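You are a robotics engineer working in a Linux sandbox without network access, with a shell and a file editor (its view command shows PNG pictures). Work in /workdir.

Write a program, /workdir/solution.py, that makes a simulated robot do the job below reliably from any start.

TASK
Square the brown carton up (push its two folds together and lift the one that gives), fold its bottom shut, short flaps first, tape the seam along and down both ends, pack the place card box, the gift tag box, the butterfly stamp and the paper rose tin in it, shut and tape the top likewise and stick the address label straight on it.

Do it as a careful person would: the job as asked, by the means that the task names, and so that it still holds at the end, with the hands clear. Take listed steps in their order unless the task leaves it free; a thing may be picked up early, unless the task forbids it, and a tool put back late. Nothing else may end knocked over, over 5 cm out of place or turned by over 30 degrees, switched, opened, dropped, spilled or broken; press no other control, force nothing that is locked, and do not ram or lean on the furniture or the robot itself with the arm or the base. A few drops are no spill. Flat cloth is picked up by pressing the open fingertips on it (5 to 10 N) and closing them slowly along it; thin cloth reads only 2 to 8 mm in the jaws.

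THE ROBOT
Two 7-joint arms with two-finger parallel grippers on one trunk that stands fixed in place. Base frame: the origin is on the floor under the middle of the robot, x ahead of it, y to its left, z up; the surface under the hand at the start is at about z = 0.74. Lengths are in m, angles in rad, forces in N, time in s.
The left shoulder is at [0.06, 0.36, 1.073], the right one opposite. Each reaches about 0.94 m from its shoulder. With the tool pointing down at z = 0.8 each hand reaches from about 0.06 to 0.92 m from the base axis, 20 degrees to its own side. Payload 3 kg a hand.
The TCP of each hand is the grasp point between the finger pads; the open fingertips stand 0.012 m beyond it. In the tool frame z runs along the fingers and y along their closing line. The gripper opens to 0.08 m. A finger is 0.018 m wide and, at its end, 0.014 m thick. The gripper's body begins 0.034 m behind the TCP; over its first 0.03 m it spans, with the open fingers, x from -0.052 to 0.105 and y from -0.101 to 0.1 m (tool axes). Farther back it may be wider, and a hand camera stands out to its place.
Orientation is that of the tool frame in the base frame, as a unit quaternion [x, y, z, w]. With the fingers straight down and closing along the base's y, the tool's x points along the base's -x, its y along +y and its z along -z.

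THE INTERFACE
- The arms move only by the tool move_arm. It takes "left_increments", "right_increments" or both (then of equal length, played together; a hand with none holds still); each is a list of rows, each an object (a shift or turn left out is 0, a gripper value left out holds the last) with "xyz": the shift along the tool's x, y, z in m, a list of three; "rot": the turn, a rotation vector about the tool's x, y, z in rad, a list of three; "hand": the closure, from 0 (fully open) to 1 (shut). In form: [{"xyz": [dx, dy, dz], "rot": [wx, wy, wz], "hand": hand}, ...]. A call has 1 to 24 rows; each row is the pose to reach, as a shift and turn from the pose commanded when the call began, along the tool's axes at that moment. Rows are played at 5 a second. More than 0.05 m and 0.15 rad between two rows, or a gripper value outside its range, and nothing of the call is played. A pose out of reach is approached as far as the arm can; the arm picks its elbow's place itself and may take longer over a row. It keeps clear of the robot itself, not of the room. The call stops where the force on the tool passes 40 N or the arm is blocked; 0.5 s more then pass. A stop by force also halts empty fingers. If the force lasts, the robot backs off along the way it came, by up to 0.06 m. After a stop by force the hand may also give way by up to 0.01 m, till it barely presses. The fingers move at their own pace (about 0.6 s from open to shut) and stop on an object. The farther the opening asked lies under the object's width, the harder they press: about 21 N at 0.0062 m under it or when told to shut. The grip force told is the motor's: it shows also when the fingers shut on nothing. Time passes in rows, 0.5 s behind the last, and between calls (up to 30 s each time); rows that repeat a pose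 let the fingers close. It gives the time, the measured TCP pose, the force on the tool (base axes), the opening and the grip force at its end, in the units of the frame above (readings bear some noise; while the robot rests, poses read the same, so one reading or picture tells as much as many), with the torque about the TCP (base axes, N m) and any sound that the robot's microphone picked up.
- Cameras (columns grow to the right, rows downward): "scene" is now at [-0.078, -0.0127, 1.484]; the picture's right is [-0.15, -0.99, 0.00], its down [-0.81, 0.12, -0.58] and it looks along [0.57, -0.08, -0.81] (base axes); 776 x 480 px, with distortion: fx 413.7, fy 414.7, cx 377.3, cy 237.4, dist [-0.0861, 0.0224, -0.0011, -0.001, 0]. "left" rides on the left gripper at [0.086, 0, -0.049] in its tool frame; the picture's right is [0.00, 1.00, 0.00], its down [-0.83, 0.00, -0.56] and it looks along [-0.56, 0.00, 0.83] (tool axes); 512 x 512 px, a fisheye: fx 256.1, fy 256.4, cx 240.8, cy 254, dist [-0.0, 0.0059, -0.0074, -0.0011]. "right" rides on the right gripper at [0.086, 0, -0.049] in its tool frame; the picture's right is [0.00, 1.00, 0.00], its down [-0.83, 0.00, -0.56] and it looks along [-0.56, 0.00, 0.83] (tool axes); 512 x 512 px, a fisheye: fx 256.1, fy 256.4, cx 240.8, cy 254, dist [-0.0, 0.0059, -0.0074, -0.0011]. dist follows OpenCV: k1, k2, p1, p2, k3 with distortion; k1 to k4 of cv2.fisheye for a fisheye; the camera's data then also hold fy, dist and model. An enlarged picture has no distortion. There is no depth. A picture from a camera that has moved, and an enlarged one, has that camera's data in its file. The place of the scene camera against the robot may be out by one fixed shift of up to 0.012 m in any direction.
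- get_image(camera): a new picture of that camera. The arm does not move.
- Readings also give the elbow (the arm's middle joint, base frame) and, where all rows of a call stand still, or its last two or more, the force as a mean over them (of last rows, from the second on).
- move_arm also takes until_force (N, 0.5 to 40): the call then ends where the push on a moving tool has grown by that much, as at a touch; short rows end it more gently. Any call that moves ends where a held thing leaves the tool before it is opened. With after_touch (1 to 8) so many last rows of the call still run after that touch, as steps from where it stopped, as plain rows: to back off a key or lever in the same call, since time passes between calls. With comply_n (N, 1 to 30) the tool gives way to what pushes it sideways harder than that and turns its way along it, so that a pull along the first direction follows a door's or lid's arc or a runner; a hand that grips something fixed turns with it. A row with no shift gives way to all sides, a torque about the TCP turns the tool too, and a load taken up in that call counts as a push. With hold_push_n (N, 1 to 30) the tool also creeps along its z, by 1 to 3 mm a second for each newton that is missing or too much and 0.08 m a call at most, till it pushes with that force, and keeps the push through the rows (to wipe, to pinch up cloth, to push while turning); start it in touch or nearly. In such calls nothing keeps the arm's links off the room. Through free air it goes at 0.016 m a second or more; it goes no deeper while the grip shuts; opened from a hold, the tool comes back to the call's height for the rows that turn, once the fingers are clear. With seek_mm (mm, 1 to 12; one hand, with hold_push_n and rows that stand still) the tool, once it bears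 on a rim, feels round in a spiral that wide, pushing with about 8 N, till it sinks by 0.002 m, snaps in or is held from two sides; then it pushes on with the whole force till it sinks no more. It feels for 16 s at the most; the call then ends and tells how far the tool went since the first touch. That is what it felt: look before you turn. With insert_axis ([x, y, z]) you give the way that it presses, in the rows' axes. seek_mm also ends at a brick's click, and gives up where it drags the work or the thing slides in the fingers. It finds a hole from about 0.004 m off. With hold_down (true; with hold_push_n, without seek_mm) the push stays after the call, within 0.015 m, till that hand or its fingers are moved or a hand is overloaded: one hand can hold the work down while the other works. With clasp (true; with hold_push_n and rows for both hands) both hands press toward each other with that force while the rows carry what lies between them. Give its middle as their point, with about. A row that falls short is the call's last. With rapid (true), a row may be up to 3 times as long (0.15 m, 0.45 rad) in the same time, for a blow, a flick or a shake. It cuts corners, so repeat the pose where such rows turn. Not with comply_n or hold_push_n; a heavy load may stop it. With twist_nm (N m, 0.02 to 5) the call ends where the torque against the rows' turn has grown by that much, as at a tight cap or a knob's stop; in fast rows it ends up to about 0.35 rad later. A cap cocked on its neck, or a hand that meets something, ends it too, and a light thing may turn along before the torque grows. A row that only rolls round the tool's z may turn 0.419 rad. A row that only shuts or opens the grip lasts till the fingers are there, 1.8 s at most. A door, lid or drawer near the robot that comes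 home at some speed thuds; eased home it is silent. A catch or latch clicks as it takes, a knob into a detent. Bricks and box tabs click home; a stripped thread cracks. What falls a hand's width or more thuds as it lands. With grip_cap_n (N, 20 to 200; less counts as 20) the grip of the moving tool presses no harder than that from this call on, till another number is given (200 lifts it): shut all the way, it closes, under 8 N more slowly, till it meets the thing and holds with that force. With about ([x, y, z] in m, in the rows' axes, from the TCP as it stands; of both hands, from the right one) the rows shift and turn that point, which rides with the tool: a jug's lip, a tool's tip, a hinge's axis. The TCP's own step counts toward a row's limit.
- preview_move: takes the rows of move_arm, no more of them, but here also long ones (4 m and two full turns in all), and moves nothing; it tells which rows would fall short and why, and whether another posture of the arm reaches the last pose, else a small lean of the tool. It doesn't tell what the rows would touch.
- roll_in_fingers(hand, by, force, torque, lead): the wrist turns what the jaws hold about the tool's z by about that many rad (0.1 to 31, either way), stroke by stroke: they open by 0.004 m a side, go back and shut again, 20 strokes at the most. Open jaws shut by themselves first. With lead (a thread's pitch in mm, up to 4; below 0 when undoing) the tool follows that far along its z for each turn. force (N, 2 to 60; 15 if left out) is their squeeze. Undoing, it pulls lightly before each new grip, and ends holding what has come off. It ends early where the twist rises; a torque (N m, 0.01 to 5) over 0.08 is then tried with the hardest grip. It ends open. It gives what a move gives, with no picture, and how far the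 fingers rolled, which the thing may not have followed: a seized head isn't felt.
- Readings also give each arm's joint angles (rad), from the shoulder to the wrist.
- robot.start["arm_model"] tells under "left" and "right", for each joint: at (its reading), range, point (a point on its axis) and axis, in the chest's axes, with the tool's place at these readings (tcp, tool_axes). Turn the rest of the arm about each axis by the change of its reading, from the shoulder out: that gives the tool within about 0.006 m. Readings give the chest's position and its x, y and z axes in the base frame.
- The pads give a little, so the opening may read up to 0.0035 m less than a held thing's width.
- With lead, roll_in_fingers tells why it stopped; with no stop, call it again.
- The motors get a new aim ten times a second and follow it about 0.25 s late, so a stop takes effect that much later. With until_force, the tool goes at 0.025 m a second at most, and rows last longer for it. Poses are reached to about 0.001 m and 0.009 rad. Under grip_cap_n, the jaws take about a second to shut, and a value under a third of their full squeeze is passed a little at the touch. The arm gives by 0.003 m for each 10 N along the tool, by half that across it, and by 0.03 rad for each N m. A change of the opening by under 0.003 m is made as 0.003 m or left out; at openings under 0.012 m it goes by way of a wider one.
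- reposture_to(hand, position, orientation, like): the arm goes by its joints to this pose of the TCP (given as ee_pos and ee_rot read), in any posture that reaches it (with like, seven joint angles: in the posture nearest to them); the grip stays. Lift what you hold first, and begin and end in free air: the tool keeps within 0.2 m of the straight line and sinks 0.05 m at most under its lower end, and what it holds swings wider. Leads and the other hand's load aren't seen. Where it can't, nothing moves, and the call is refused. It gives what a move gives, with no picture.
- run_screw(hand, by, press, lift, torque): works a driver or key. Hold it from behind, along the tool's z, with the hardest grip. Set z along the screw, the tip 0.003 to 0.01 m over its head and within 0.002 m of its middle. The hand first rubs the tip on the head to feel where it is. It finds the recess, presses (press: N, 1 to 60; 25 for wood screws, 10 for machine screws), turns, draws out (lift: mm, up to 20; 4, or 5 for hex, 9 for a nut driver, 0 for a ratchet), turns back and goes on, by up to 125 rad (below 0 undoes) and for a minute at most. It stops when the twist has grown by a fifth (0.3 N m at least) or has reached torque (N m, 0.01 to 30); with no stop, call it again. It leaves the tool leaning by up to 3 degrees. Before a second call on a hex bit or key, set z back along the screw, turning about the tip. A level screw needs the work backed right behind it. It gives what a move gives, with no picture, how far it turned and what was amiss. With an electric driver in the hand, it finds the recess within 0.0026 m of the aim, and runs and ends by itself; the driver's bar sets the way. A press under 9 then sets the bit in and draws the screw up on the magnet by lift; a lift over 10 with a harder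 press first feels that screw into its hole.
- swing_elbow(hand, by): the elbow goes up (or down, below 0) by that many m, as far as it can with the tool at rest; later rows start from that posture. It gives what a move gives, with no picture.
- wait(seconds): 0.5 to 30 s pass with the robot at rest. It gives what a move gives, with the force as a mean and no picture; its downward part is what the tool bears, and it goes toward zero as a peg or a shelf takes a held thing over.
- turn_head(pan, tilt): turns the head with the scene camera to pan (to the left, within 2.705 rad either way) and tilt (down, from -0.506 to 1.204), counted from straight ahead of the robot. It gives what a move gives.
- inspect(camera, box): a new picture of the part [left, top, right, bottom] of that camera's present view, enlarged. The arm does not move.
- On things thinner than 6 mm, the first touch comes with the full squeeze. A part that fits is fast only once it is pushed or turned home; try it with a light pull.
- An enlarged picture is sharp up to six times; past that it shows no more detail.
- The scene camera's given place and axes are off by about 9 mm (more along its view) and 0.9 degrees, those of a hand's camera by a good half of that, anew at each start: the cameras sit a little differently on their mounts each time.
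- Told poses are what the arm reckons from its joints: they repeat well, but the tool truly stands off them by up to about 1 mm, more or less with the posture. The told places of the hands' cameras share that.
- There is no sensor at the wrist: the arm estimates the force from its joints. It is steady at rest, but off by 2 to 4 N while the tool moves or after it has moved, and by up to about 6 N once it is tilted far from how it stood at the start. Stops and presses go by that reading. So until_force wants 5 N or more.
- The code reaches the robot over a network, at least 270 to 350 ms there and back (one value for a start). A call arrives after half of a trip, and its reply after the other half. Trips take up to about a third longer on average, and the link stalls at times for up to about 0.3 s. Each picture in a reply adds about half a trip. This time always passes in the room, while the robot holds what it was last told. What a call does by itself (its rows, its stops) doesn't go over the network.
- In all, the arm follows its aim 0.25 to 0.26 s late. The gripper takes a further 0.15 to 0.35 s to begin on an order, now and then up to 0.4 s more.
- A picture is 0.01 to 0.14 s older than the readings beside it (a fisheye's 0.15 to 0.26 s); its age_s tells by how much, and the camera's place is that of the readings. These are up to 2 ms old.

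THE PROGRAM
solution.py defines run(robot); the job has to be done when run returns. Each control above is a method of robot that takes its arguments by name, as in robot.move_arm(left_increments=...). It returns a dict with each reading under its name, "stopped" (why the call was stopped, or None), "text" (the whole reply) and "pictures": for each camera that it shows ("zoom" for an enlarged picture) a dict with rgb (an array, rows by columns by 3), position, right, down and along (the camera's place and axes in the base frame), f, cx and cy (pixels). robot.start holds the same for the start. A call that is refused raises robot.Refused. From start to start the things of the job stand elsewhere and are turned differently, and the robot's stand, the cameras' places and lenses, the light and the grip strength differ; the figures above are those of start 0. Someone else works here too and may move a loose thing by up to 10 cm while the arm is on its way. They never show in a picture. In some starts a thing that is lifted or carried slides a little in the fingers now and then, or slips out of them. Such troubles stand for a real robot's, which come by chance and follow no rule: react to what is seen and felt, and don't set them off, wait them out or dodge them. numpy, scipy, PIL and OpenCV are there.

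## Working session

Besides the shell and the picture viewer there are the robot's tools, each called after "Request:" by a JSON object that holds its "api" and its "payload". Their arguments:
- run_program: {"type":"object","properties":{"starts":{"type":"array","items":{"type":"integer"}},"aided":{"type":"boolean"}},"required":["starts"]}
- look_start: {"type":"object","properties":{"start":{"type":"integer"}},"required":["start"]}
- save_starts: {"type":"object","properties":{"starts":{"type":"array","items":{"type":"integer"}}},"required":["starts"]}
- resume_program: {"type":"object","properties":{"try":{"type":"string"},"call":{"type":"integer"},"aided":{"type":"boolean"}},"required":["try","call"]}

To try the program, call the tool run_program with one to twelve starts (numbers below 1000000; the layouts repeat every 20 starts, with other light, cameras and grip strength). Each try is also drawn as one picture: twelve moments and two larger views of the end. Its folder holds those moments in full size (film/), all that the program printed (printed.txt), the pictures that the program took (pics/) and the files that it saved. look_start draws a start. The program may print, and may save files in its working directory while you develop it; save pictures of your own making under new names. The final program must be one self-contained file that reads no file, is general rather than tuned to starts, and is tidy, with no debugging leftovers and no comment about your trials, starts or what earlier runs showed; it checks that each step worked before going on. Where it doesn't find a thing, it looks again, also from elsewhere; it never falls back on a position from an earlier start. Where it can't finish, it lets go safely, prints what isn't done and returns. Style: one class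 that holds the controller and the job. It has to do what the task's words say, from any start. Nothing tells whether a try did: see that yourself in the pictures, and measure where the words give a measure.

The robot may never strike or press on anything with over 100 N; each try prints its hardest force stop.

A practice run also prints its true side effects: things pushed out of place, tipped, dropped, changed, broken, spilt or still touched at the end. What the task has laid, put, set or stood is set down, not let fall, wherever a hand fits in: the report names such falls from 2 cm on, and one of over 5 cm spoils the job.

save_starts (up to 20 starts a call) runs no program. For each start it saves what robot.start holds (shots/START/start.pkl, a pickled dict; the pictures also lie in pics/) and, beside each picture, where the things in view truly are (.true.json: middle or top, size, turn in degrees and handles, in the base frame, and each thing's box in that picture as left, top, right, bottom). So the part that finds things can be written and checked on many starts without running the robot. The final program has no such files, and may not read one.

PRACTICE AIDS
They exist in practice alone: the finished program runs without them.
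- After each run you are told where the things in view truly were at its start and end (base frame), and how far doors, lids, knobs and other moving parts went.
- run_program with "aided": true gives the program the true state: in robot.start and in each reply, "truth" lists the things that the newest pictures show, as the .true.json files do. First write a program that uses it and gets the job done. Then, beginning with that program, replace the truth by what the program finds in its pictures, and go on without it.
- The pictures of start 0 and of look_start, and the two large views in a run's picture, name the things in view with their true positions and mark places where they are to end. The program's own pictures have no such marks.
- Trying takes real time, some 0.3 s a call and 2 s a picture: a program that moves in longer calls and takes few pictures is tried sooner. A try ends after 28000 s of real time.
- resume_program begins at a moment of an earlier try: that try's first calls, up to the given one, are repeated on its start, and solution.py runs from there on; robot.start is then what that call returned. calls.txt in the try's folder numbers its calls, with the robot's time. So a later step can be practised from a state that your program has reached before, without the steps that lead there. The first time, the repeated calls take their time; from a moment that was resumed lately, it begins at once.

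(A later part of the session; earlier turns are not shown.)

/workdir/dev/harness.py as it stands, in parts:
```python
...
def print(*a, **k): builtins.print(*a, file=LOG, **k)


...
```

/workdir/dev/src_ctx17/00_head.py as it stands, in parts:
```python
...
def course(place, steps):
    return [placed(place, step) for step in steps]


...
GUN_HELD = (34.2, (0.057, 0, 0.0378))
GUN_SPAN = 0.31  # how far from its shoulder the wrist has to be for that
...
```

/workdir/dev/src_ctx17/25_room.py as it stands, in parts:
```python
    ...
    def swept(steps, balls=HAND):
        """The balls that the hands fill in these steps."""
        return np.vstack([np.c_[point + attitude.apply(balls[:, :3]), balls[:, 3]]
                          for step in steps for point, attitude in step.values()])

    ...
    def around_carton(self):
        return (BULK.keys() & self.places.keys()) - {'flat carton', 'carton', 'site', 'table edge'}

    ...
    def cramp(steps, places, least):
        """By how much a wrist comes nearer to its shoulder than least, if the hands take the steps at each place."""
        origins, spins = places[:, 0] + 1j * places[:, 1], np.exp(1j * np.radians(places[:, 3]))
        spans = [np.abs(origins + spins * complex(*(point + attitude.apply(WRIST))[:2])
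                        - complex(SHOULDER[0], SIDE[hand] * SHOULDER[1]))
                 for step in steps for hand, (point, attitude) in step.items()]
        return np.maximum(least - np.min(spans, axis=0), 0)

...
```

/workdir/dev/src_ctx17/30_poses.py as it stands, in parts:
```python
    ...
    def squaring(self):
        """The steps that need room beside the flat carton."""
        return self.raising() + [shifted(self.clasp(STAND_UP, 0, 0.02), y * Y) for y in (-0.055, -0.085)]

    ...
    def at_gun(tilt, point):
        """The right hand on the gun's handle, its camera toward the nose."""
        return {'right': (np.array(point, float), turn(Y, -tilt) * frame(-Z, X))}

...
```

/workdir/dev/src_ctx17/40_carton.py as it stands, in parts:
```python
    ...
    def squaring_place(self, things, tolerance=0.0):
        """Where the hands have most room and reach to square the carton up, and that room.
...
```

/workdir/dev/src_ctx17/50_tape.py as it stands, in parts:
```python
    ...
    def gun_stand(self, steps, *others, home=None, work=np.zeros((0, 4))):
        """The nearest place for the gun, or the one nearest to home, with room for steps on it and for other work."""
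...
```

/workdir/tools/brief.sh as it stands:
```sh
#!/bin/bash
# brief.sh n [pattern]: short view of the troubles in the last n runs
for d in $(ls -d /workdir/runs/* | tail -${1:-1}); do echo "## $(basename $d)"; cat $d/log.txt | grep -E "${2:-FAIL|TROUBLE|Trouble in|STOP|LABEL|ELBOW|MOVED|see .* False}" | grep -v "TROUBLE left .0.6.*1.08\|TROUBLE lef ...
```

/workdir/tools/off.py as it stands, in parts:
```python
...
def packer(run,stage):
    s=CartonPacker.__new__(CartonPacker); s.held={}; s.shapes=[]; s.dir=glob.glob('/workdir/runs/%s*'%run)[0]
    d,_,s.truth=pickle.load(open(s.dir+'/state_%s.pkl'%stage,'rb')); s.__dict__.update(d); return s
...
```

Request:
{"api": "run_program", "payload": {"starts": [250,251,252,253,254,255,256,257,258,259], "aided": true}}

```text
start 250: the program ran to its end; ended at 1252 s after 541 calls; force stops 0; side effects: none; picture: runs/111_start250/film.png
truly, at the start (base frame, m): brown carton middle [0.439, 0.207, 0.742], turned -79.0 degrees; place card box middle [0.639, 0.53, 0.762], turned -140.0 degrees; brown carton inside top [0.395, 0.198, 0.818], turned -79.0 degrees; gift tag box middle [0.569, 0.467, 0.76], turned -140.0 degrees; butterfly stamp middle [0.554, 0.631, 0.759], turned -135.0 degrees; paper rose tin middle [0.482, 0.57, 0.762], turned -140.0 degrees; address label middle [0.406, -0.306, 0.815], turned -82.0 degrees; brown carton back wall middle [0.468, 0.06, 0.751], turned to 178.0 degrees (shut 90.0, open 0.0); brown carton back top flap middle [0.555, 0.077, 0.751], turned to -0.0 degrees (shut 90.0, open 0.0); brown carton back bottom flap middle [0.381, 0.042, 0.751], turned to 0.0 degrees (shut 90.0, open 0.0); carton leaflet middle [0.705, 0.156, 0.873], turned -89.0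 degrees; red parcel tape gun middle [0.414, -0.124, 0.769], turned -12.0 degrees; brown carton front top flap middle [0.526, 0.224, 0.742], turned to 0.0 degrees (shut 90.0, open 0.0); brown carton left wall middle [0.432, 0.241, 0.748], turned to 2.0 degrees (shut 90.0, open 0.0); brown carton front bottom flap middle [0.352, 0.189, 0.742], turned to 0.0 degrees (shut 90.0, open 0.0); brown carton left top flap middle [0.515, 0.258, 0.748], turned to 0.0 degrees (shut 90.0, open 0.0)
truly, at the end (base frame, m): brown carton middle [0.507, 0.211, 0.792], turned -108.0 degrees; address label middle [0.467, 0.218, 0.845], turned 163.0 degrees; brown carton left top flap middle [0.457, 0.301, 0.839], turned to 90.0 degrees (shut 90.0, open 0.0); brown carton left wall middle [0.467, 0.338, 0.792], turned to 87.7 degrees (shut 90.0, open 0.0); brown carton front top flap middle [0.471, 0.223, 0.843], turned to 90.3 degrees (shut 90.0, open 0.0); brown carton back top flap middle [0.396, 0.24, 0.843], turned to 90.1 degrees (shut 90.0, open 0.0); label feeder middle [0.432, -0.302, 0.777], turned -82.0 degrees; order board middle [0.563, 0.547, 0.743], turned -140.0 degrees; carton leaflet middle [0.705, 0.156, 0.873], turned -89.0 degrees; tea towel middle [0.695, -0.586, 0.756], its own corners [[0.67, -0.513, 0.741], [0.567, -0.609, 0.741], [0.812, -0.639, 0.744], [0.743, -0.471, 0.742]], 28% lying open; brown carton right top flap middle [0.41, 0.162, 0.839], turned to 90.0 degrees (shut 90.0, open 0.0); brown carton back wall middle [0.359, 0.252, 0.792], turned to 92.3 degrees (shut 90.0, open 0.0); red parcel tape gun middle [0.412, -0.129, 0.769], turned -13.0 degrees; brown carton right wall middle [0.399, 0.125, 0.792], turned to 87.7 degrees (shut 90.0, open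 0.0)
truly, parts that move: brown carton back wall turns from 90 (shut) to 0 (open) degrees: 178 at the start, 45.5 to 178 on the way, 92.3 at the end; brown carton back top flap turns from 90 (shut) to 0 (open) degrees: -0 at the start, -87.2 to 90.3 on the way, 90.1 at the end; brown carton back bottom flap turns from 90 (shut) to 0 (open) degrees: 0 at the start, 0 to 90.3 on the way, 90 at the end; brown carton front top flap turns from 90 (shut) to 0 (open) degrees: 0 at the start, -86.7 to 90.3 on the way, 90.3 at the end; brown carton left wall turns from 90 (shut) to 0 (open) degrees: 2 at the start, 2 to 134.5 on the way, 87.7 at the end; brown carton front bottom flap turns from 90 (shut) to 0 (open) degrees: 0 at the start, 0 to 90.3 on the way, 90 at the end; brown carton left top flap turns from 90 (shut) to 0 (open) degrees: 0 at the start, 0 to 162.6 on the way, 90 at the end; brown carton right bottom flap turns from 90 (shut) to 0 (open) degrees: -0 at the start, -0 to 166 on the way, 89.7 at the end

start 251: the program ran to its end; ended at 1163 s after 520 calls; force stops 0; side effects: none; picture: runs/111_start251/film.png
truly, at the start (base frame, m): brown carton middle [0.634, 0.079, 0.742], turned -90.0 degrees; place card box middle [0.631, 0.294, 0.762], turned 123.0 degrees; brown carton inside top [0.589, 0.079, 0.818], turned -90.0 degrees; gift tag box middle [0.578, 0.372, 0.76], turned 123.0 degrees; butterfly stamp middle [0.742, 0.365, 0.759], turned 128.0 degrees; paper rose tin middle [0.691, 0.445, 0.762], turned 123.0 degrees; address label middle [0.632, -0.492, 0.815], turned -112.0 degrees; brown carton back bottom flap middle [0.544, -0.071, 0.751], turned to 0.0 degrees (shut 90.0, open 0.0); brown carton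 right bottom flap middle [0.547, -0.106, 0.744], turned to -0.0 degrees (shut 90.0, open 0.0); brown carton back wall middle [0.632, -0.071, 0.751], turned to 178.0 degrees (shut 90.0, open 0.0); red parcel tape gun middle [0.626, -0.315, 0.769], turned -7.0 degrees; brown carton back top flap middle [0.721, -0.072, 0.751], turned to 0.0 degrees (shut 90.0, open 0.0); brown carton front bottom flap middle [0.545, 0.079, 0.742], turned to 0.0 degrees (shut 90.0, open 0.0); brown carton left bottom flap middle [0.549, 0.114, 0.748], turned to 0.0 degrees (shut 90.0, open 0.0); brown carton left wall middle [0.634, 0.114, 0.748], turned to 2.0 degrees (shut 90.0, open 0.0); brown carton front top flap middle [0.722, 0.078, 0.742], turned to 0.0 degrees (shut 90.0, open 0.0)
truly, at the end (base frame, m): brown carton middle [0.646, 0.042, 0.792], turned -109.0 degrees; paper rose tin middle [0.552, 0.067, 0.82], turned -62.0 degrees; address label middle [0.607, 0.052, 0.845], turned -19.0 degrees; label feeder middle [0.656, -0.502, 0.777], turned -112.0 degrees; red parcel tape gun middle [0.632, -0.322, 0.769], turned -8.0 degrees; order board middle [0.658, 0.367, 0.743], turned 123.0 degrees; brown carton left top flap middle [0.598, 0.133, 0.839], turned to 90.0 degrees (shut 90.0, open 0.0); brown carton left wall middle [0.608, 0.169, 0.792], turned to 87.5 degrees (shut 90.0, open 0.0); brown carton back top flap middle [0.535, 0.073, 0.843], turned to 90.1 degrees (shut 90.0, open 0.0); brown carton front top flap middle [0.61, 0.054, 0.843], turned to 90.3 degrees (shut 90.0, open 0.0); brown carton back wall middle [0.498, 0.086, 0.793], turned to 92.5 degrees (shut 90.0, open 0.0)
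truly, parts that move: brown carton back bottom flap turns from 90 (shut) to 0 (open) degrees: 0 at the start, 0 to 90.3 on the way, 89.9 at the end; brown carton right bottom flap turns from 90 (shut) to 0 (open) degrees: -0 at the start, -0 to 170.9 on the way, 89.8 at the end; brown carton back wall turns from 90 (shut) to 0 (open) degrees: 178 at the start, 45.7 to 178 on the way, 92.5 at the end; brown carton back top flap turns from 90 (shut) to 0 (open) degrees: 0 at the start, -85.1 to 90.4 on the way, 90.1 at the end; brown carton front bottom flap turns from 90 (shut) to 0 (open) degrees: 0 at the start, 0 to 90.3 on the way, 89.9 at the end; brown carton left bottom flap turns from 90 (shut) to 0 (open) degrees: 0 at the start, 0 to 168.4 on the way, 89.7 at the end; brown carton left wall turns from 90 (shut) to 0 (open) degrees: 2 at the start, 2 to 134.3 on the way, 87.5 at the end; brown carton front top flap turns from 90 (shut) to 0 (open) degrees: 0 at the start, -86.2 to 90.3 on the way, 90.3 at the end

start 252: the program did not end by itself; ended at 40 s after 20 calls; force stops 0; side effects: none; picture: runs/111_start252/film.png
truly, at the start (base frame, m): brown carton middle [0.487, 0.25, 0.742], turned -83.0 degrees; place card box middle [0.551, 0.504, 0.762], turned 99.0 degrees; brown carton inside top [0.443, 0.245, 0.818], turned -83.0 degrees; gift tag box middle [0.534, 0.597, 0.76], turned 99.0 degrees; butterfly stamp middle [0.681, 0.524, 0.759], turned 104.0 degrees; paper rose tin middle [0.667, 0.617, 0.762], turned 99.0 degrees; address label middle [0.476, -0.317, 0.815], turned -105.0 degrees; brown carton back wall middle [0.505, 0.101, 0.751], turned to 178.0 degrees (shut 90.0, open 0.0); brown carton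 back bottom flap middle [0.416, 0.091, 0.751], turned to 0.0 degrees (shut 90.0, open 0.0); brown carton back top flap middle [0.593, 0.111, 0.751], turned to 0.0 degrees (shut 90.0, open 0.0); red parcel tape gun middle [0.477, -0.132, 0.769], turned 10.0 degrees; brown carton front bottom flap middle [0.399, 0.24, 0.742], turned to 0.0 degrees (shut 90.0, open 0.0); brown carton left wall middle [0.483, 0.285, 0.748], turned to 2.0 degrees (shut 90.0, open 0.0); carton leaflet middle [0.776, 0.078, 0.873], turned -95.0 degrees; brown carton left bottom flap middle [0.399, 0.275, 0.748], turned to 0.0 degrees (shut 90.0, open 0.0); brown carton front top flap middle [0.576, 0.26, 0.742], turned to 0.0 degrees (shut 90.0, open 0.0)
truly, at the end (base frame, m): brown carton middle [0.487, 0.25, 0.742], turned -83.0 degrees; place card box middle [0.551, 0.504, 0.762], turned 99.0 degrees; brown carton inside top [0.443, 0.245, 0.818], turned -83.0 degrees; gift tag box middle [0.534, 0.597, 0.76], turned 99.0 degrees; butterfly stamp middle [0.681, 0.524, 0.759], turned 104.0 degrees; paper rose tin middle [0.667, 0.617, 0.762], turned 99.0 degrees; address label middle [0.476, -0.317, 0.815], turned -105.0 degrees; label feeder middle [0.502, -0.323, 0.777], turned -105.0 degrees; brown carton left top flap middle [0.568, 0.295, 0.748], turned to 0.0 degrees (shut 90.0, open 0.0); brown carton front top flap middle [0.576, 0.26, 0.742], turned to 0.0 degrees (shut 90.0, open 0.0); brown carton left wall middle [0.483, 0.285, 0.748], turned to 2.0 degrees (shut 90.0, open 0.0); order board middle [0.605, 0.56, 0.743], turned 99.0 degrees; tea towel middle [0.745, -0.586, 0.756], its own corners [[0.72, -0.513, 0.741], [0.617, -0.609, 0.741], [0.862, -0.639, 0.744],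 [0.793, -0.471, 0.742]], 28% lying open; brown carton left bottom flap middle [0.399, 0.275, 0.748], turned to 0.0 degrees (shut 90.0, open 0.0); brown carton front bottom flap middle [0.399, 0.24, 0.742], turned to 0.0 degrees (shut 90.0, open 0.0); red parcel tape gun middle [0.477, -0.132, 0.769], turned 10.0 degrees
truly, parts that move: brown carton back wall turns from 90 (shut) to 0 (open) degrees: 178 at the start, 178 to 178 on the way, 178 at the end; brown carton back bottom flap turns from 90 (shut) to 0 (open) degrees: 0 at the start, 0 to 0 on the way, 0 at the end; brown carton back top flap turns from 90 (shut) to 0 (open) degrees: 0 at the start, 0 to 0 on the way, 0 at the end; brown carton front bottom flap turns from 90 (shut) to 0 (open) degrees: 0 at the start, 0 to 0 on the way, 0 at the end; brown carton left wall turns from 90 (shut) to 0 (open) degrees: 2 at the start, 2 to 2 on the way, 2 at the end; brown carton left bottom flap turns from 90 (shut) to 0 (open) degrees: 0 at the start, 0 to 0 on the way, 0 at the end; brown carton front top flap turns from 90 (shut) to 0 (open) degrees: 0 at the start, 0 to 0 on the way, 0 at the end; brown carton left top flap turns from 90 (shut) to 0 (open) degrees: 0 at the start, 0 to 0 on the way, 0 at the end

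start 253: the program ran to its end; ended at 1242 s after 566 calls; force stops 0; side effects: none; picture: runs/111_start253/film.png
truly, at the start (base frame, m): brown carton middle [0.416, 0.106, 0.742], turned -80.0 degrees; place card box middle [0.405, 0.375, 0.762], turned 122.0 degrees; brown carton inside top [0.372, 0.098, 0.818], turned -80.0 degrees; gift tag box middle [0.353, 0.454, 0.76], turned 122.0 degrees; butterfly stamp middle [0.518, 0.445, 0.759], turned 127.0 degrees; paper rose tin middle [0.468, 0.525, 0.762], turned 122.0 degrees; address label middle [0.459, -0.399, 0.815], turned -115.0 degrees; brown carton back top flap middle [0.531, -0.026, 0.751], turned to 0.0 degrees (shut 90.0, open 0.0); brown carton back wall middle [0.443, -0.042, 0.751], turned to 178.0 degrees (shut 90.0, open 0.0); brown carton front top flap middle [0.504, 0.122, 0.742], turned to 0.0 degrees (shut 90.0, open 0.0); brown carton left top flap middle [0.493, 0.156, 0.748], turned to 0.0 degrees (shut 90.0, open 0.0); brown carton left wall middle [0.41, 0.14, 0.748], turned to 2.0 degrees (shut 90.0, open 0.0); brown carton back bottom flap middle [0.356, -0.058, 0.751], turned to 0.0 degrees (shut 90.0, open 0.0); brown carton front bottom flap middle [0.329, 0.09, 0.742], turned to 0.0 degrees (shut 90.0, open 0.0); brown carton left bottom flap middle [0.326, 0.125, 0.748], turned to 0.0 degrees (shut 90.0, open 0.0); carton leaflet middle [0.748, 0.004, 0.873], turned -98.0 degrees
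truly, at the end (base frame, m): brown carton middle [0.564, 0.089, 0.792], turned -106.0 degrees; address label middle [0.523, 0.096, 0.845], turned 164.0 degrees; label feeder middle [0.482, -0.41, 0.777], turned -115.0 degrees; brown carton left top flap middle [0.511, 0.179, 0.839], turned to 90.0 degrees (shut 90.0, open 0.0); brown carton left wall middle [0.521, 0.216, 0.792], turned to 88.4 degrees (shut 90.0, open 0.0); order board middle [0.433, 0.448, 0.743], turned 122.0 degrees; red parcel tape gun middle [0.442, -0.212, 0.769], turned -7.0 degrees; brown carton front top flap middle [0.527, 0.1, 0.843], turned to 90.3 degrees (shut 90.0, open 0.0); brown carton back top flap middle [0.452, 0.118, 0.843], turned to 90.1 degrees (shut 90.0, open 0.0); brown carton back wall middle [0.415, 0.128, 0.793], turned to 91.6 degrees (shut 90.0, open 0.0); tea towel middle [0.695, -0.686, 0.756], its own corners [[0.67, -0.613, 0.741], [0.567, -0.709, 0.741], [0.812, -0.739, 0.744], [0.743, -0.571, 0.742]], 28% lying open
truly, parts that move: brown carton back top flap turns from 90 (shut) to 0 (open) degrees: 0 at the start, -85.8 to 90.3 on the way, 90.1 at the end; brown carton back wall turns from 90 (shut) to 0 (open) degrees: 178 at the start, 45.5 to 178 on the way, 91.6 at the end; brown carton front top flap turns from 90 (shut) to 0 (open) degrees: 0 at the start, -87 to 90.3 on the way, 90.3 at the end; brown carton left top flap turns from 90 (shut) to 0 (open) degrees: 0 at the start, 0 to 163.7 on the way, 90 at the end; brown carton left wall turns from 90 (shut) to 0 (open) degrees: 2 at the start, 2 to 134.5 on the way, 88.4 at the end; brown carton back bottom flap turns from 90 (shut) to 0 (open) degrees: 0 at the start, 0 to 90.3 on the way,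 89.9 at the end; brown carton front bottom flap turns from 90 (shut) to 0 (open) degrees: 0 at the start, 0 to 90.3 on the way, 90 at the end; brown carton left bottom flap turns from 90 (shut) to 0 (open) degrees: 0 at the start, 0 to 169.5 on the way, 89.7 at the end

start 254: the program ran to its end; ended at 1289 s after 544 calls; force stops 0; side effects: none; picture: runs/111_start254/film.png
truly, at the start (base frame, m): brown carton middle [0.415, 0.064, 0.742], turned -66.0 degrees; place card box middle [0.416, 0.329, 0.762], turned 81.0 degrees; brown carton inside top [0.374, 0.046, 0.818], turned -66.0 degrees; gift tag box middle [0.428, 0.423, 0.76], turned 81.0 degrees; butterfly stamp middle [0.546, 0.309, 0.759], turned 86.0 degrees; paper rose tin middle [0.561, 0.402, 0.762], turned 81.0 degrees; address label middle [0.499, -0.448, 0.815], turned -82.0 degrees; brown carton back top flap middle [0.556, -0.038, 0.751], turned to 0.0 degrees (shut 90.0, open 0.0); carton leaflet middle [0.768, 0.045, 0.873], turned -98.0 degrees; brown carton back wall middle [0.475, -0.074, 0.751], turned to 178.0 degrees (shut 90.0, open 0.0); order board middle [0.484, 0.366, 0.743], turned 81.0 degrees; red parcel tape gun middle [0.486, -0.28, 0.769], turned 6.0 degrees; brown carton back bottom flap middle [0.393, -0.109, 0.751], turned to 0.0 degrees (shut 90.0, open 0.0); brown carton front top flap middle [0.496, 0.099, 0.742], turned to 0.0 degrees (shut 90.0, open 0.0); brown carton left top flap middle [0.479, 0.13, 0.748], turned to 0.0 degrees (shut 90.0, open 0.0); brown carton left wall middle [0.401, 0.096, 0.748], turned to 2.0 degrees (shut 90.0, open 0.0)
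truly, at the end (base frame, m): brown carton middle [0.583, 0.043, 0.792], turned -108.0 degrees; paper rose tin middle [0.496, 0.065, 0.82], turned -102.0 degrees; address label middle [0.549, 0.055, 0.845], turned -18.0 degrees; label feeder middle [0.524, -0.444, 0.777], turned -82.0 degrees; red parcel tape gun middle [0.51, -0.261, 0.769], turned 4.0 degrees; order board middle [0.484, 0.366, 0.743], turned 81.0 degrees; brown carton left top flap middle [0.534, 0.133, 0.839], turned to 90.0 degrees (shut 90.0, open 0.0); brown carton left wall middle [0.544, 0.17, 0.792], turned to 87.6 degrees (shut 90.0, open 0.0); brown carton front top flap middle [0.547, 0.055, 0.843], turned to 90.3 degrees (shut 90.0, open 0.0); brown carton back top flap middle [0.472, 0.073, 0.843], turned to 90.1 degrees (shut 90.0, open 0.0)
truly, parts that move: brown carton back top flap turns from 90 (shut) to 0 (open) degrees: 0 at the start, -87.7 to 90.4 on the way, 90.1 at the end; brown carton back wall turns from 90 (shut) to 0 (open) degrees: 178 at the start, 46.1 to 178 on the way, 92.4 at the end; brown carton back bottom flap turns from 90 (shut) to 0 (open) degrees: 0 at the start, 0 to 90.3 on the way, 89.9 at the end; brown carton front top flap turns from 90 (shut) to 0 (open) degrees: 0 at the start, -86.4 to 90.3 on the way, 90.3 at the end; brown carton left top flap turns from 90 (shut) to 0 (open) degrees: 0 at the start, 0 to 167.1 on the way, 90 at the end; brown carton left wall turns from 90 (shut) to 0 (open) degrees: 2 at the start, 2 to 133.9 on the way, 87.6 at the end; brown carton right bottom flap turns from 90 (shut) to 0 (open) degrees: -0 at the start, -0 to 162.7 on the way, 89.7 at the end; brown carton right wall turns from 90 (shut) to 0 (open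) degrees: 2 at the start, 2 to 89.7 on the way, 87.6 at the end

start 255: the program ran to its end; ended at 1220 s after 539 calls; force stops 0; side effects: none; picture: runs/111_start255/film.png
truly, at the start (base frame, m): brown carton middle [0.49, 0.012, 0.742], turned -77.0 degrees; place card box middle [0.546, 0.298, 0.762], turned 94.0 degrees; brown carton inside top [0.447, 0.001, 0.818], turned -77.0 degrees; gift tag box middle [0.537, 0.391, 0.76], turned 94.0 degrees; butterfly stamp middle [0.677, 0.306, 0.759], turned 99.0 degrees; paper rose tin middle [0.672, 0.4, 0.762], turned 94.0 degrees; address label middle [0.538, -0.516, 0.815], turned -81.0 degrees; carton leaflet middle [0.76, -0.045, 0.873], turned -87.0 degrees; brown carton back top flap middle [0.611, -0.114, 0.751], turned to -0.0 degrees (shut 90.0, open 0.0); order board middle [0.605, 0.348, 0.743], turned 94.0 degrees; red parcel tape gun middle [0.56, -0.345, 0.769], turned -3.0 degrees; brown carton back wall middle [0.525, -0.134, 0.751], turned to 178.0 degrees (shut 90.0, open 0.0); brown carton back bottom flap middle [0.438, -0.155, 0.751], turned to 0.0 degrees (shut 90.0, open 0.0); brown carton left top flap middle [0.565, 0.065, 0.748], turned to 0.0 degrees (shut 90.0, open 0.0); brown carton left wall middle [0.482, 0.046, 0.748], turned to 2.0 degrees (shut 90.0, open 0.0); brown carton front top flap middle [0.577, 0.032, 0.742], turned to 0.0 degrees (shut 90.0, open 0.0)
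truly, at the end (base frame, m): brown carton middle [0.558, 0.04, 0.792], turned -107.0 degrees; paper rose tin middle [0.468, 0.064, 0.82], turned -88.0 degrees; address label middle [0.513, 0.046, 0.845], turned -16.0 degrees; red parcel tape gun middle [0.564, -0.331, 0.769], turned -1.0 degrees; label feeder middle [0.563, -0.513, 0.777], turned -81.0 degrees; order board middle [0.605, 0.348, 0.743], turned 94.0 degrees; brown carton left top flap middle [0.507, 0.131, 0.839], turned to 89.9 degrees (shut 90.0, open 0.0); brown carton left wall middle [0.517, 0.168, 0.792], turned to 88.2 degrees (shut 90.0, open 0.0); brown carton front top flap middle [0.522, 0.052, 0.843], turned to 90.2 degrees (shut 90.0, open 0.0); brown carton back top flap middle [0.446, 0.07, 0.843], turned to 90.1 degrees (shut 90.0, open 0.0)
truly, parts that move: brown carton back top flap turns from 90 (shut) to 0 (open) degrees: -0 at the start, -87.2 to 90.4 on the way, 90.1 at the end; brown carton back wall turns from 90 (shut) to 0 (open) degrees: 178 at the start, 45.1 to 178 on the way, 91.8 at the end; brown carton back bottom flap turns from 90 (shut) to 0 (open) degrees: 0 at the start, 0 to 90.3 on the way, 89.9 at the end; brown carton left top flap turns from 90 (shut) to 0 (open) degrees: 0 at the start, 0 to 161 on the way, 89.9 at the end; brown carton left wall turns from 90 (shut) to 0 (open) degrees: 2 at the start, 2 to 134.9 on the way, 88.2 at the end; brown carton front top flap turns from 90 (shut) to 0 (open) degrees: 0 at the start, -86.3 to 90.3 on the way, 90.2 at the end; brown carton right wall turns from 90 (shut) to 0 (open) degrees: 2 at the start, 2 to 90.7 on the way, 88.2 at the end; brown carton right bottom flap turns from 90 (shut) to 0 (open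) degrees: -0 at the start, -0 to 168.9 on the way, 89.7 at the end

start 256: the program ran to its end; ended at 1255 s after 555 calls; force stops 0; side effects: none; picture: runs/111_start256/film.png
truly, at the start (base frame, m): brown carton middle [0.51, 0.17, 0.742], turned -90.0 degrees; place card box middle [0.686, 0.567, 0.762], turned -45.0 degrees; brown carton inside top [0.465, 0.17, 0.818], turned -90.0 degrees; gift tag box middle [0.755, 0.503, 0.76], turned -45.0 degrees; butterfly stamp middle [0.593, 0.473, 0.759], turned -40.0 degrees; paper rose tin middle [0.66, 0.407, 0.762], turned -45.0 degrees; address label middle [0.544, -0.335, 0.815], turned -90.0 degrees; brown carton back wall middle [0.51, 0.02, 0.751], turned to 178.0 degrees (shut 90.0, open 0.0); brown carton back bottom flap middle [0.421, 0.02, 0.751], turned to 0.0 degrees (shut 90.0, open 0.0); brown carton back top flap middle [0.599, 0.02, 0.751], turned to 0.0 degrees (shut 90.0, open 0.0); red parcel tape gun middle [0.53, -0.19, 0.769], turned 0.0 degrees; brown carton front bottom flap middle [0.421, 0.17, 0.742], turned to 0.0 degrees (shut 90.0, open 0.0); brown carton front top flap middle [0.599, 0.17, 0.742], turned to 0.0 degrees (shut 90.0, open 0.0); brown carton left wall middle [0.51, 0.205, 0.748], turned to 2.0 degrees (shut 90.0, open 0.0); brown carton left bottom flap middle [0.425, 0.205, 0.748], turned to 0.0 degrees (shut 90.0, open 0.0); brown carton left top flap middle [0.595, 0.205, 0.748], turned to 0.0 degrees (shut 90.0, open 0.0)
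truly, at the end (base frame, m): brown carton middle [0.588, 0.205, 0.792], turned -108.0 degrees; paper rose tin middle [0.497, 0.229, 0.819], turned -153.0 degrees; address label middle [0.545, 0.214, 0.845], turned -17.0 degrees; brown carton left top flap middle [0.538, 0.295, 0.839], turned to 90.0 degrees (shut 90.0, open 0.0); brown carton left wall middle [0.548, 0.332, 0.792], turned to 87.5 degrees (shut 90.0, open 0.0); brown carton front top flap middle [0.552, 0.216, 0.843], turned to 90.3 degrees (shut 90.0, open 0.0); label feeder middle [0.569, -0.335, 0.777], turned -89.0 degrees; brown carton back top flap middle [0.476, 0.234, 0.843], turned to 90.1 degrees (shut 90.0, open 0.0); order board middle [0.676, 0.49, 0.743], turned -45.0 degrees; brown carton right top flap middle [0.49, 0.156, 0.839], turned to 90.0 degrees (shut 90.0, open 0.0); brown carton back wall middle [0.44, 0.246, 0.792], turned to 92.5 degrees (shut 90.0, open 0.0); red parcel tape gun middle [0.512, -0.19, 0.769], turned -7.0 degrees; brown carton front bottom flap middle [0.552, 0.216, 0.742], turned to 90.0 degrees (shut 90.0, open 0.0); brown carton back bottom flap middle [0.476, 0.234, 0.742], turned to 90.0 degrees (shut 90.0, open 0.0); brown carton right wall middle [0.48, 0.119, 0.792], turned to 87.5 degrees (shut 90.0, open 0.0); brown carton right bottom flap middle [0.49, 0.156, 0.745], turned to 89.7 degrees (shut 90.0, open 0.0)
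truly, parts that move: brown carton back wall turns from 90 (shut) to 0 (open) degrees: 178 at the start, 45.7 to 178 on the way, 92.5 at the end; brown carton back bottom flap turns from 90 (shut) to 0 (open) degrees: 0 at the start, 0 to 90.3 on the way, 90 at the end; brown carton back top flap turns from 90 (shut) to 0 (open) degrees: 0 at the start, -85.9 to 90.3 on the way, 90.1 at the end; brown carton front bottom flap turns from 90 (shut) to 0 (open) degrees: 0 at the start, 0 to 90.3 on the way, 90 at the end; brown carton front top flap turns from 90 (shut) to 0 (open) degrees: 0 at the start, -86.7 to 90.3 on the way, 90.3 at the end; brown carton left wall turns from 90 (shut) to 0 (open) degrees: 2 at the start, 2 to 134.3 on the way, 87.5 at the end; brown carton left bottom flap turns from 90 (shut) to 0 (open) degrees: 0 at the start, 0 to 167.4 on the way, 89.7 at the end; brown carton left top flap turns from 90 (shut) to 0 (open) degrees: 0 at the start, 0 to 168.1 on the way, 90 at the end

start 257: the program ran to its end; ended at 1234 s after 537 calls; force stops 0; side effects: none; picture: runs/111_start257/film.png
truly, at the start (base frame, m): place card box middle [0.623, 0.389, 0.762], turned -81.0 degrees; brown carton inside top [0.486, 0.095, 0.818], turned -105.0 degrees; gift tag box middle [0.641, 0.297, 0.76], turned -81.0 degrees; butterfly stamp middle [0.493, 0.368, 0.759], turned -76.0 degrees; paper rose tin middle [0.508, 0.275, 0.762], turned -81.0 degrees; address label middle [0.572, -0.517, 0.815], turned -75.0 degrees; brown carton back top flap middle [0.576, -0.085, 0.751], turned to 0.0 degrees (shut 90.0, open 0.0); carton leaflet middle [0.818, -0.02, 0.873], turned -91.0 degrees; order board middle [0.57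, 0.333, 0.743], turned -81.0 degrees; brown carton back wall middle [0.49, -0.062, 0.751], turned to 178.0 degrees (shut 90.0, open 0.0); red parcel tape gun middle [0.526, -0.306, 0.769], turned 2.0 degrees; brown carton left bottom flap middle [0.456, 0.139, 0.748], turned to 0.0 degrees (shut 90.0, open 0.0); brown carton left wall middle [0.538, 0.117, 0.748], turned to 2.0 degrees (shut 90.0, open 0.0); brown carton front top flap middle [0.614, 0.06, 0.742], turned to 0.0 degrees (shut 90.0, open 0.0); brown carton left top flap middle [0.62, 0.095, 0.748], turned to 0.0 degrees (shut 90.0, open 0.0); brown carton front bottom flap middle [0.443, 0.106, 0.742], turned to 0.0 degrees (shut 90.0, open 0.0)
truly, at the end (base frame, m): brown carton middle [0.574, 0.04, 0.792], turned -107.0 degrees; paper rose tin middle [0.49, 0.063, 0.819], turned 172.0 degrees; address label middle [0.535, 0.055, 0.845], turned -16.0 degrees; label feeder middle [0.597, -0.511, 0.777], turned -75.0 degrees; red parcel tape gun middle [0.528, -0.312, 0.769], turned 0.0 degrees; order board middle [0.57, 0.333, 0.743], turned -81.0 degrees; brown carton left top flap middle [0.522, 0.131, 0.839], turned to 89.9 degrees (shut 90.0, open 0.0); brown carton left wall middle [0.532, 0.167, 0.792], turned to 88.7 degrees (shut 90.0, open 0.0); brown carton front top flap middle [0.538, 0.051, 0.843], turned to 90.3 degrees (shut 90.0, open 0.0); brown carton back top flap middle [0.463, 0.07, 0.843], turned to 90.1 degrees (shut 90.0, open 0.0)
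truly, parts that move: brown carton back top flap turns from 90 (shut) to 0 (open) degrees: 0 at the start, -86.3 to 90.4 on the way, 90.1 at the end; brown carton back wall turns from 90 (shut) to 0 (open) degrees: 178 at the start, 45.7 to 178 on the way, 91.3 at the end; brown carton left bottom flap turns from 90 (shut) to 0 (open) degrees: 0 at the start, 0 to 172 on the way, 89.7 at the end; brown carton left wall turns from 90 (shut) to 0 (open) degrees: 2 at the start, 2 to 134.3 on the way, 88.7 at the end; brown carton front top flap turns from 90 (shut) to 0 (open) degrees: 0 at the start, -87.2 to 90.3 on the way, 90.3 at the end; brown carton left top flap turns from 90 (shut) to 0 (open) degrees: 0 at the start, 0 to 166.4 on the way, 89.9 at the end; brown carton front bottom flap turns from 90 (shut) to 0 (open) degrees: 0 at the start, -1.4 to 90.3 on the way, 90 at the end; brown carton back bottom flap turns from 90 (shut) to 0 (open) degrees: 0 at the start, -1.5 to 90.3 on the way, 89.9 at the end

start 258: the program ran to its end; ended at 1348 s after 621 calls; force stops 0; side effects: none; picture: runs/111_start258/film.png
truly, at the start (base frame, m): brown carton middle [0.452, 0.01, 0.742], turned -79.0 degrees; place card box middle [0.463, 0.24, 0.762], turned 148.0 degrees; brown carton inside top [0.408, 0.001, 0.818], turned -79.0 degrees; gift tag box middle [0.381, 0.287, 0.76], turned 148.0 degrees; butterfly stamp middle [0.533, 0.352, 0.759], turned 153.0 degrees; paper rose tin middle [0.453, 0.402, 0.762], turned 148.0 degrees; address label middle [0.501, -0.527, 0.815], turned -70.0 degrees; brown carton back wall middle [0.48, -0.137, 0.751], turned to 178.0 degrees (shut 90.0, open 0.0); brown carton back top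 flap middle [0.567, -0.12, 0.751], turned to 0.0 degrees (shut 90.0, open 0.0); brown carton back bottom flap middle [0.393, -0.154, 0.751], turned to 0.0 degrees (shut 90.0, open 0.0); brown carton left wall middle [0.445, 0.044, 0.748], turned to 2.0 degrees (shut 90.0, open 0.0); brown carton front top flap middle [0.539, 0.027, 0.742], turned to 0.0 degrees (shut 90.0, open 0.0); brown carton left top flap middle [0.528, 0.06, 0.748], turned to 0.0 degrees (shut 90.0, open 0.0); brown carton front bottom flap middle [0.364, -0.007, 0.742], turned to 0.0 degrees (shut 90.0, open 0.0); brown carton left bottom flap middle [0.362, 0.028, 0.748], turned to 0.0 degrees (shut 90.0, open 0.0); order board middle [0.456, 0.318, 0.743], turned 148.0 degrees
truly, at the end (base frame, m): brown carton middle [0.512, -0.007, 0.792], turned -108.0 degrees; paper rose tin middle [0.422, 0.015, 0.819], turned -35.0 degrees; address label middle [0.468, -0.002, 0.845], turned -18.0 degrees; label feeder middle [0.525, -0.518, 0.777], turned -70.0 degrees; red parcel tape gun middle [0.485, -0.327, 0.769], turned 4.0 degrees; order board middle [0.456, 0.318, 0.743], turned 148.0 degrees; brown carton left top flap middle [0.462, 0.083, 0.839], turned to 90.0 degrees (shut 90.0, open 0.0); brown carton left wall middle [0.472, 0.12, 0.792], turned to 87.4 degrees (shut 90.0, open 0.0)
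truly, parts that move: brown carton back wall turns from 90 (shut) to 0 (open) degrees: 178 at the start, 45.6 to 178 on the way, 92.6 at the end; brown carton back top flap turns from 90 (shut) to 0 (open) degrees: 0 at the start, -86.5 to 90.3 on the way, 90.1 at the end; brown carton back bottom flap turns from 90 (shut) to 0 (open) degrees: 0 at the start, 0 to 90.3 on the way, 90 at the end; brown carton left wall turns from 90 (shut) to 0 (open) degrees: 2 at the start, 2 to 134.4 on the way, 87.4 at the end; brown carton front top flap turns from 90 (shut) to 0 (open) degrees: 0 at the start, -86.9 to 90.3 on the way, 90.3 at the end; brown carton left top flap turns from 90 (shut) to 0 (open) degrees: 0 at the start, 0 to 168.3 on the way, 90 at the end; brown carton front bottom flap turns from 90 (shut) to 0 (open) degrees: 0 at the start, 0 to 90.3 on the way, 90 at the end; brown carton left bottom flap turns from 90 (shut) to 0 (open) degrees: 0 at the start, 0 to 169.5 on the way, 89.7 at the end

start 259: the program ran to its end; ended at 1305 s after 567 calls; force stops 0; side effects: none; picture: runs/111_start259/film.png
truly, at the start (base frame, m): brown carton middle [0.356, 0.149, 0.742], turned -85.0 degrees; place card box middle [0.442, 0.388, 0.762], turned 100.0 degrees; brown carton inside top [0.312, 0.146, 0.818], turned -85.0 degrees; gift tag box middle [0.423, 0.48, 0.76], turned 100.0 degrees; butterfly stamp middle [0.572, 0.41, 0.759], turned 105.0 degrees; paper rose tin middle [0.556, 0.502, 0.762], turned 100.0 degrees; address label middle [0.468, -0.418, 0.815], turned -94.0 degrees; brown carton back top flap middle [0.457, 0.008, 0.751], turned to 0.0 degrees (shut 90.0, open 0.0); brown carton front top flap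 middle [0.445, 0.157, 0.742], turned to 0.0 degrees (shut 90.0, open 0.0); brown carton back wall middle [0.369, 0.0, 0.751], turned to 178.0 degrees (shut 90.0, open 0.0); carton leaflet middle [0.722, 0.074, 0.873], turned -83.0 degrees; brown carton left top flap middle [0.438, 0.192, 0.748], turned to 0.0 degrees (shut 90.0, open 0.0); brown carton left wall middle [0.353, 0.184, 0.748], turned to 2.0 degrees (shut 90.0, open 0.0); order board middle [0.495, 0.444, 0.743], turned 100.0 degrees; brown carton back bottom flap middle [0.28, -0.008, 0.751], turned to 0.0 degrees (shut 90.0, open 0.0); brown carton front bottom flap middle [0.268, 0.142, 0.742], turned to 0.0 degrees (shut 90.0, open 0.0)
truly, at the end (base frame, m): brown carton middle [0.494, 0.122, 0.792], turned -106.0 degrees; paper rose tin middle [0.401, 0.148, 0.819], turned -82.0 degrees; address label middle [0.455, 0.134, 0.845], turned -17.0 degrees; label feeder middle [0.494, -0.42, 0.777], turned -94.0 degrees; brown carton left top flap middle [0.442, 0.212, 0.839], turned to 90.0 degrees (shut 90.0, open 0.0); order board middle [0.495, 0.444, 0.743], turned 100.0 degrees; brown carton left wall middle [0.452, 0.249, 0.792], turned to 88.3 degrees (shut 90.0, open 0.0); brown carton front top flap middle [0.458, 0.133, 0.843], turned to 90.3 degrees (shut 90.0, open 0.0); red parcel tape gun middle [0.401, -0.231, 0.769], turned -2.0 degrees; brown carton back top flap middle [0.382, 0.151, 0.843], turned to 90.1 degrees (shut 90.0, open 0.0); carton leaflet middle [0.722, 0.074, 0.873], turned -83.0 degrees; tea towel middle [0.695, -0.686, 0.756], its own corners [[0.67, -0.613, 0.741], [0.567, -0.709, 0.741], [0.812, -0.739, 0.744], [0.743, -0.571, 0.742]], 28% lying open
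truly, parts that move: brown carton back top flap turns from 90 (shut) to 0 (open) degrees: 0 at the start, -88.3 to 90.3 on the way, 90.1 at the end; brown carton front top flap turns from 90 (shut) to 0 (open) degrees: 0 at the start, -86.7 to 90.3 on the way, 90.3 at the end; brown carton back wall turns from 90 (shut) to 0 (open) degrees: 178 at the start, 45.8 to 178 on the way, 91.7 at the end; brown carton left top flap turns from 90 (shut) to 0 (open) degrees: 0 at the start, 0 to 165.2 on the way, 90 at the end; brown carton left wall turns from 90 (shut) to 0 (open) degrees: 2 at the start, 2 to 134.2 on the way, 88.3 at the end; brown carton back bottom flap turns from 90 (shut) to 0 (open) degrees: 0 at the start, 0 to 90.3 on the way, 90 at the end; brown carton front bottom flap turns from 90 (shut) to 0 (open) degrees: 0 at the start, 0 to 90.3 on the way, 90 at the end; brown carton right wall turns from 90 (shut) to 0 (open) degrees: 2 at the start, 2 to 134.2 on the way, 88.3 at the end
```

```bash
cd /workdir && tools/brief.sh 10 "FAIL|TROUBLE at|Trouble|STOP|LABEL|ELBOW|MOVED" 14; cd runs/111_start252; ls; cat log.txt; cat printed.txt | tail -20; tail -4 calls.txt; free -m; nproc
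```

```text
## 111_start250
 #479 STOP stopped in row 21 (right hand): the force on the tool changed by as much as was asked [tape_half, put_gun_down, play, move]
LABEL off [ 6. -2. 2.] yaw 1.0 [0.845, 0.845]
## 111_start251
LABEL off [ 3. -2. 2.] yaw 0.0 [0.845, 0.845]
## 111_start252
## 111_start253
LABEL off [ 5. -3. 2.] yaw 0.0 [0.845, 0.845]
## 111_start254
 #175 STOP stopped in row 5 (left hand): the held thing left the tool [attempt, turn_on, move]
 #505 STOP stopped in row 4 (right hand): the held thing left the tool [lay_label, peel_label, play, move]
LABEL off [-1. 2. 2.] yaw 0.0 [0.844, 0.845]
## 111_start255
LABEL off [ 8. -7. 2.] yaw 1.0 [0.845, 0.845]
## 111_start256
LABEL off [ 4. -6. 2.] yaw 1.0 [0.845, 0.845]
## 111_start257
LABEL off [-3. -4. 2.] yaw 1.0 [0.845, 0.845]
## 111_start258
 #491 STOP stopped in row 6 (right hand): the held thing left the tool [stroke, take_gun, shift, move]
TROUBLE at call 491 t 1068 [tape_half:1474, stroke:1439, take_gun:1340, shift:374, move:351, check_loads:371]
Trouble: the gun slipped out of the right hand.
LABEL off [ 9. -5. 2.] yaw 0.0 [0.845, 0.845]
## 111_start259
LABEL off [-0. -3. 2.] yaw -1.0 [0.845, 0.845]
calls.txt
film
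film.png
log.txt
pics
printed.txt
solution.py
state_1.pkl
== 1 find the things: call 20 t 38   wall -0.73
17 35.6 s reposture_to
18 38.0 s move_arm
19 38.4 s get_image
20 39.3 s get_image
               total        used        free      shared  buff/cache   available
Mem:            3984         385        3088          13         755        3598
Swap:              0           0           0
2
```

```bash
cd /workdir && cat runs/111_start252/printed.txt | wc; dmesg 2>/dev/null | tail -5; cat > /tmp/t.py <<'E'
exec(open('/workdir/tools/off.py').read())
import resource,tracemalloc
s=packer('111_start252','1'); print({k:v.round(3).tolist() for k,v in s.places.items()})
rss=lambda: resource.getrusage(resource.RUSAGE_SELF).ru_maxrss/1024
print(rss())
things=s.around_carton(); t=time.time()
print(s.squaring_place(things), time.time()-t, rss())
print(s.cramp([s.at_gun(*GUN_HELD)], s.places['gun'][None], GUN_SPAN))
work = s.swept(course(s.squaring_place(things - {'gun'})[0], s.squaring())); print(work.shape,time.time()-t, rss())
print(s.gun_stand([s.at_gun(*GUN_HELD)], 'flat carton', work=work), time.time()-t, rss())
E
python3 /tmp/t.py; ulimit -a | head -20
```

```text
      0       0       0
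{'flat carton': [0.49, 0.25, 0.74, 5.621], 'gun': [0.39, -0.164, 0.74, 9.559], 'feeder': [0.476, -0.316, 0.74, -15.528], 'board': [0.603, 0.56, 0.74, -81.551], 'leaflet': [0.69, 0.083, 0.74, -4.109], 'table edge': [0.279, 0.123, 0.74, 0.008], 'place card box': [0.55, 0.504, 0.746, 8.827], 'gift tag box': [0.534, 0.596, 0.746, 8.103], 'butterfly stamp': [0.679, 0.524, 0.746, 14.286], 'paper rose tin': [0.666, 0.617, 0.746, 0.0], 'label': [0.476, -0.316, 0.74, -15.528]}
101.05078125
(array([ 0.47 ,  0.265,  0.74 , -4.379]), np.float64(0.01330641748346469)) 5.30792760848999 942.5546875
[0.]
(572, 4) 9.359160423278809 942.55859375
[ 0.48  -0.149  0.74   3.559] 10.749439239501953 942.55859375
real-time non-blocking time  (microseconds, -R) unlimited
core file size              (blocks, -c) 0
data seg size               (kbytes, -d) unlimited
scheduling priority                 (-e) 0
file size                   (blocks, -f) unlimited
pending signals                     (-i) 15873
max locked memory           (kbytes, -l) 8192
max memory size             (kbytes, -m) unlimited
open files                          (-n) 20000
pipe size                (512 bytes, -p) 8
POSIX message queues         (bytes, -q) 819200
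real-time priority                  (-r) 0
stack size                  (kbytes, -s) 8192
cpu time                   (seconds, -t) unlimited
max user processes                  (-u) 15873
virtual memory              (kbytes, -v) unlimited
file locks                          (-x) unlimited
```

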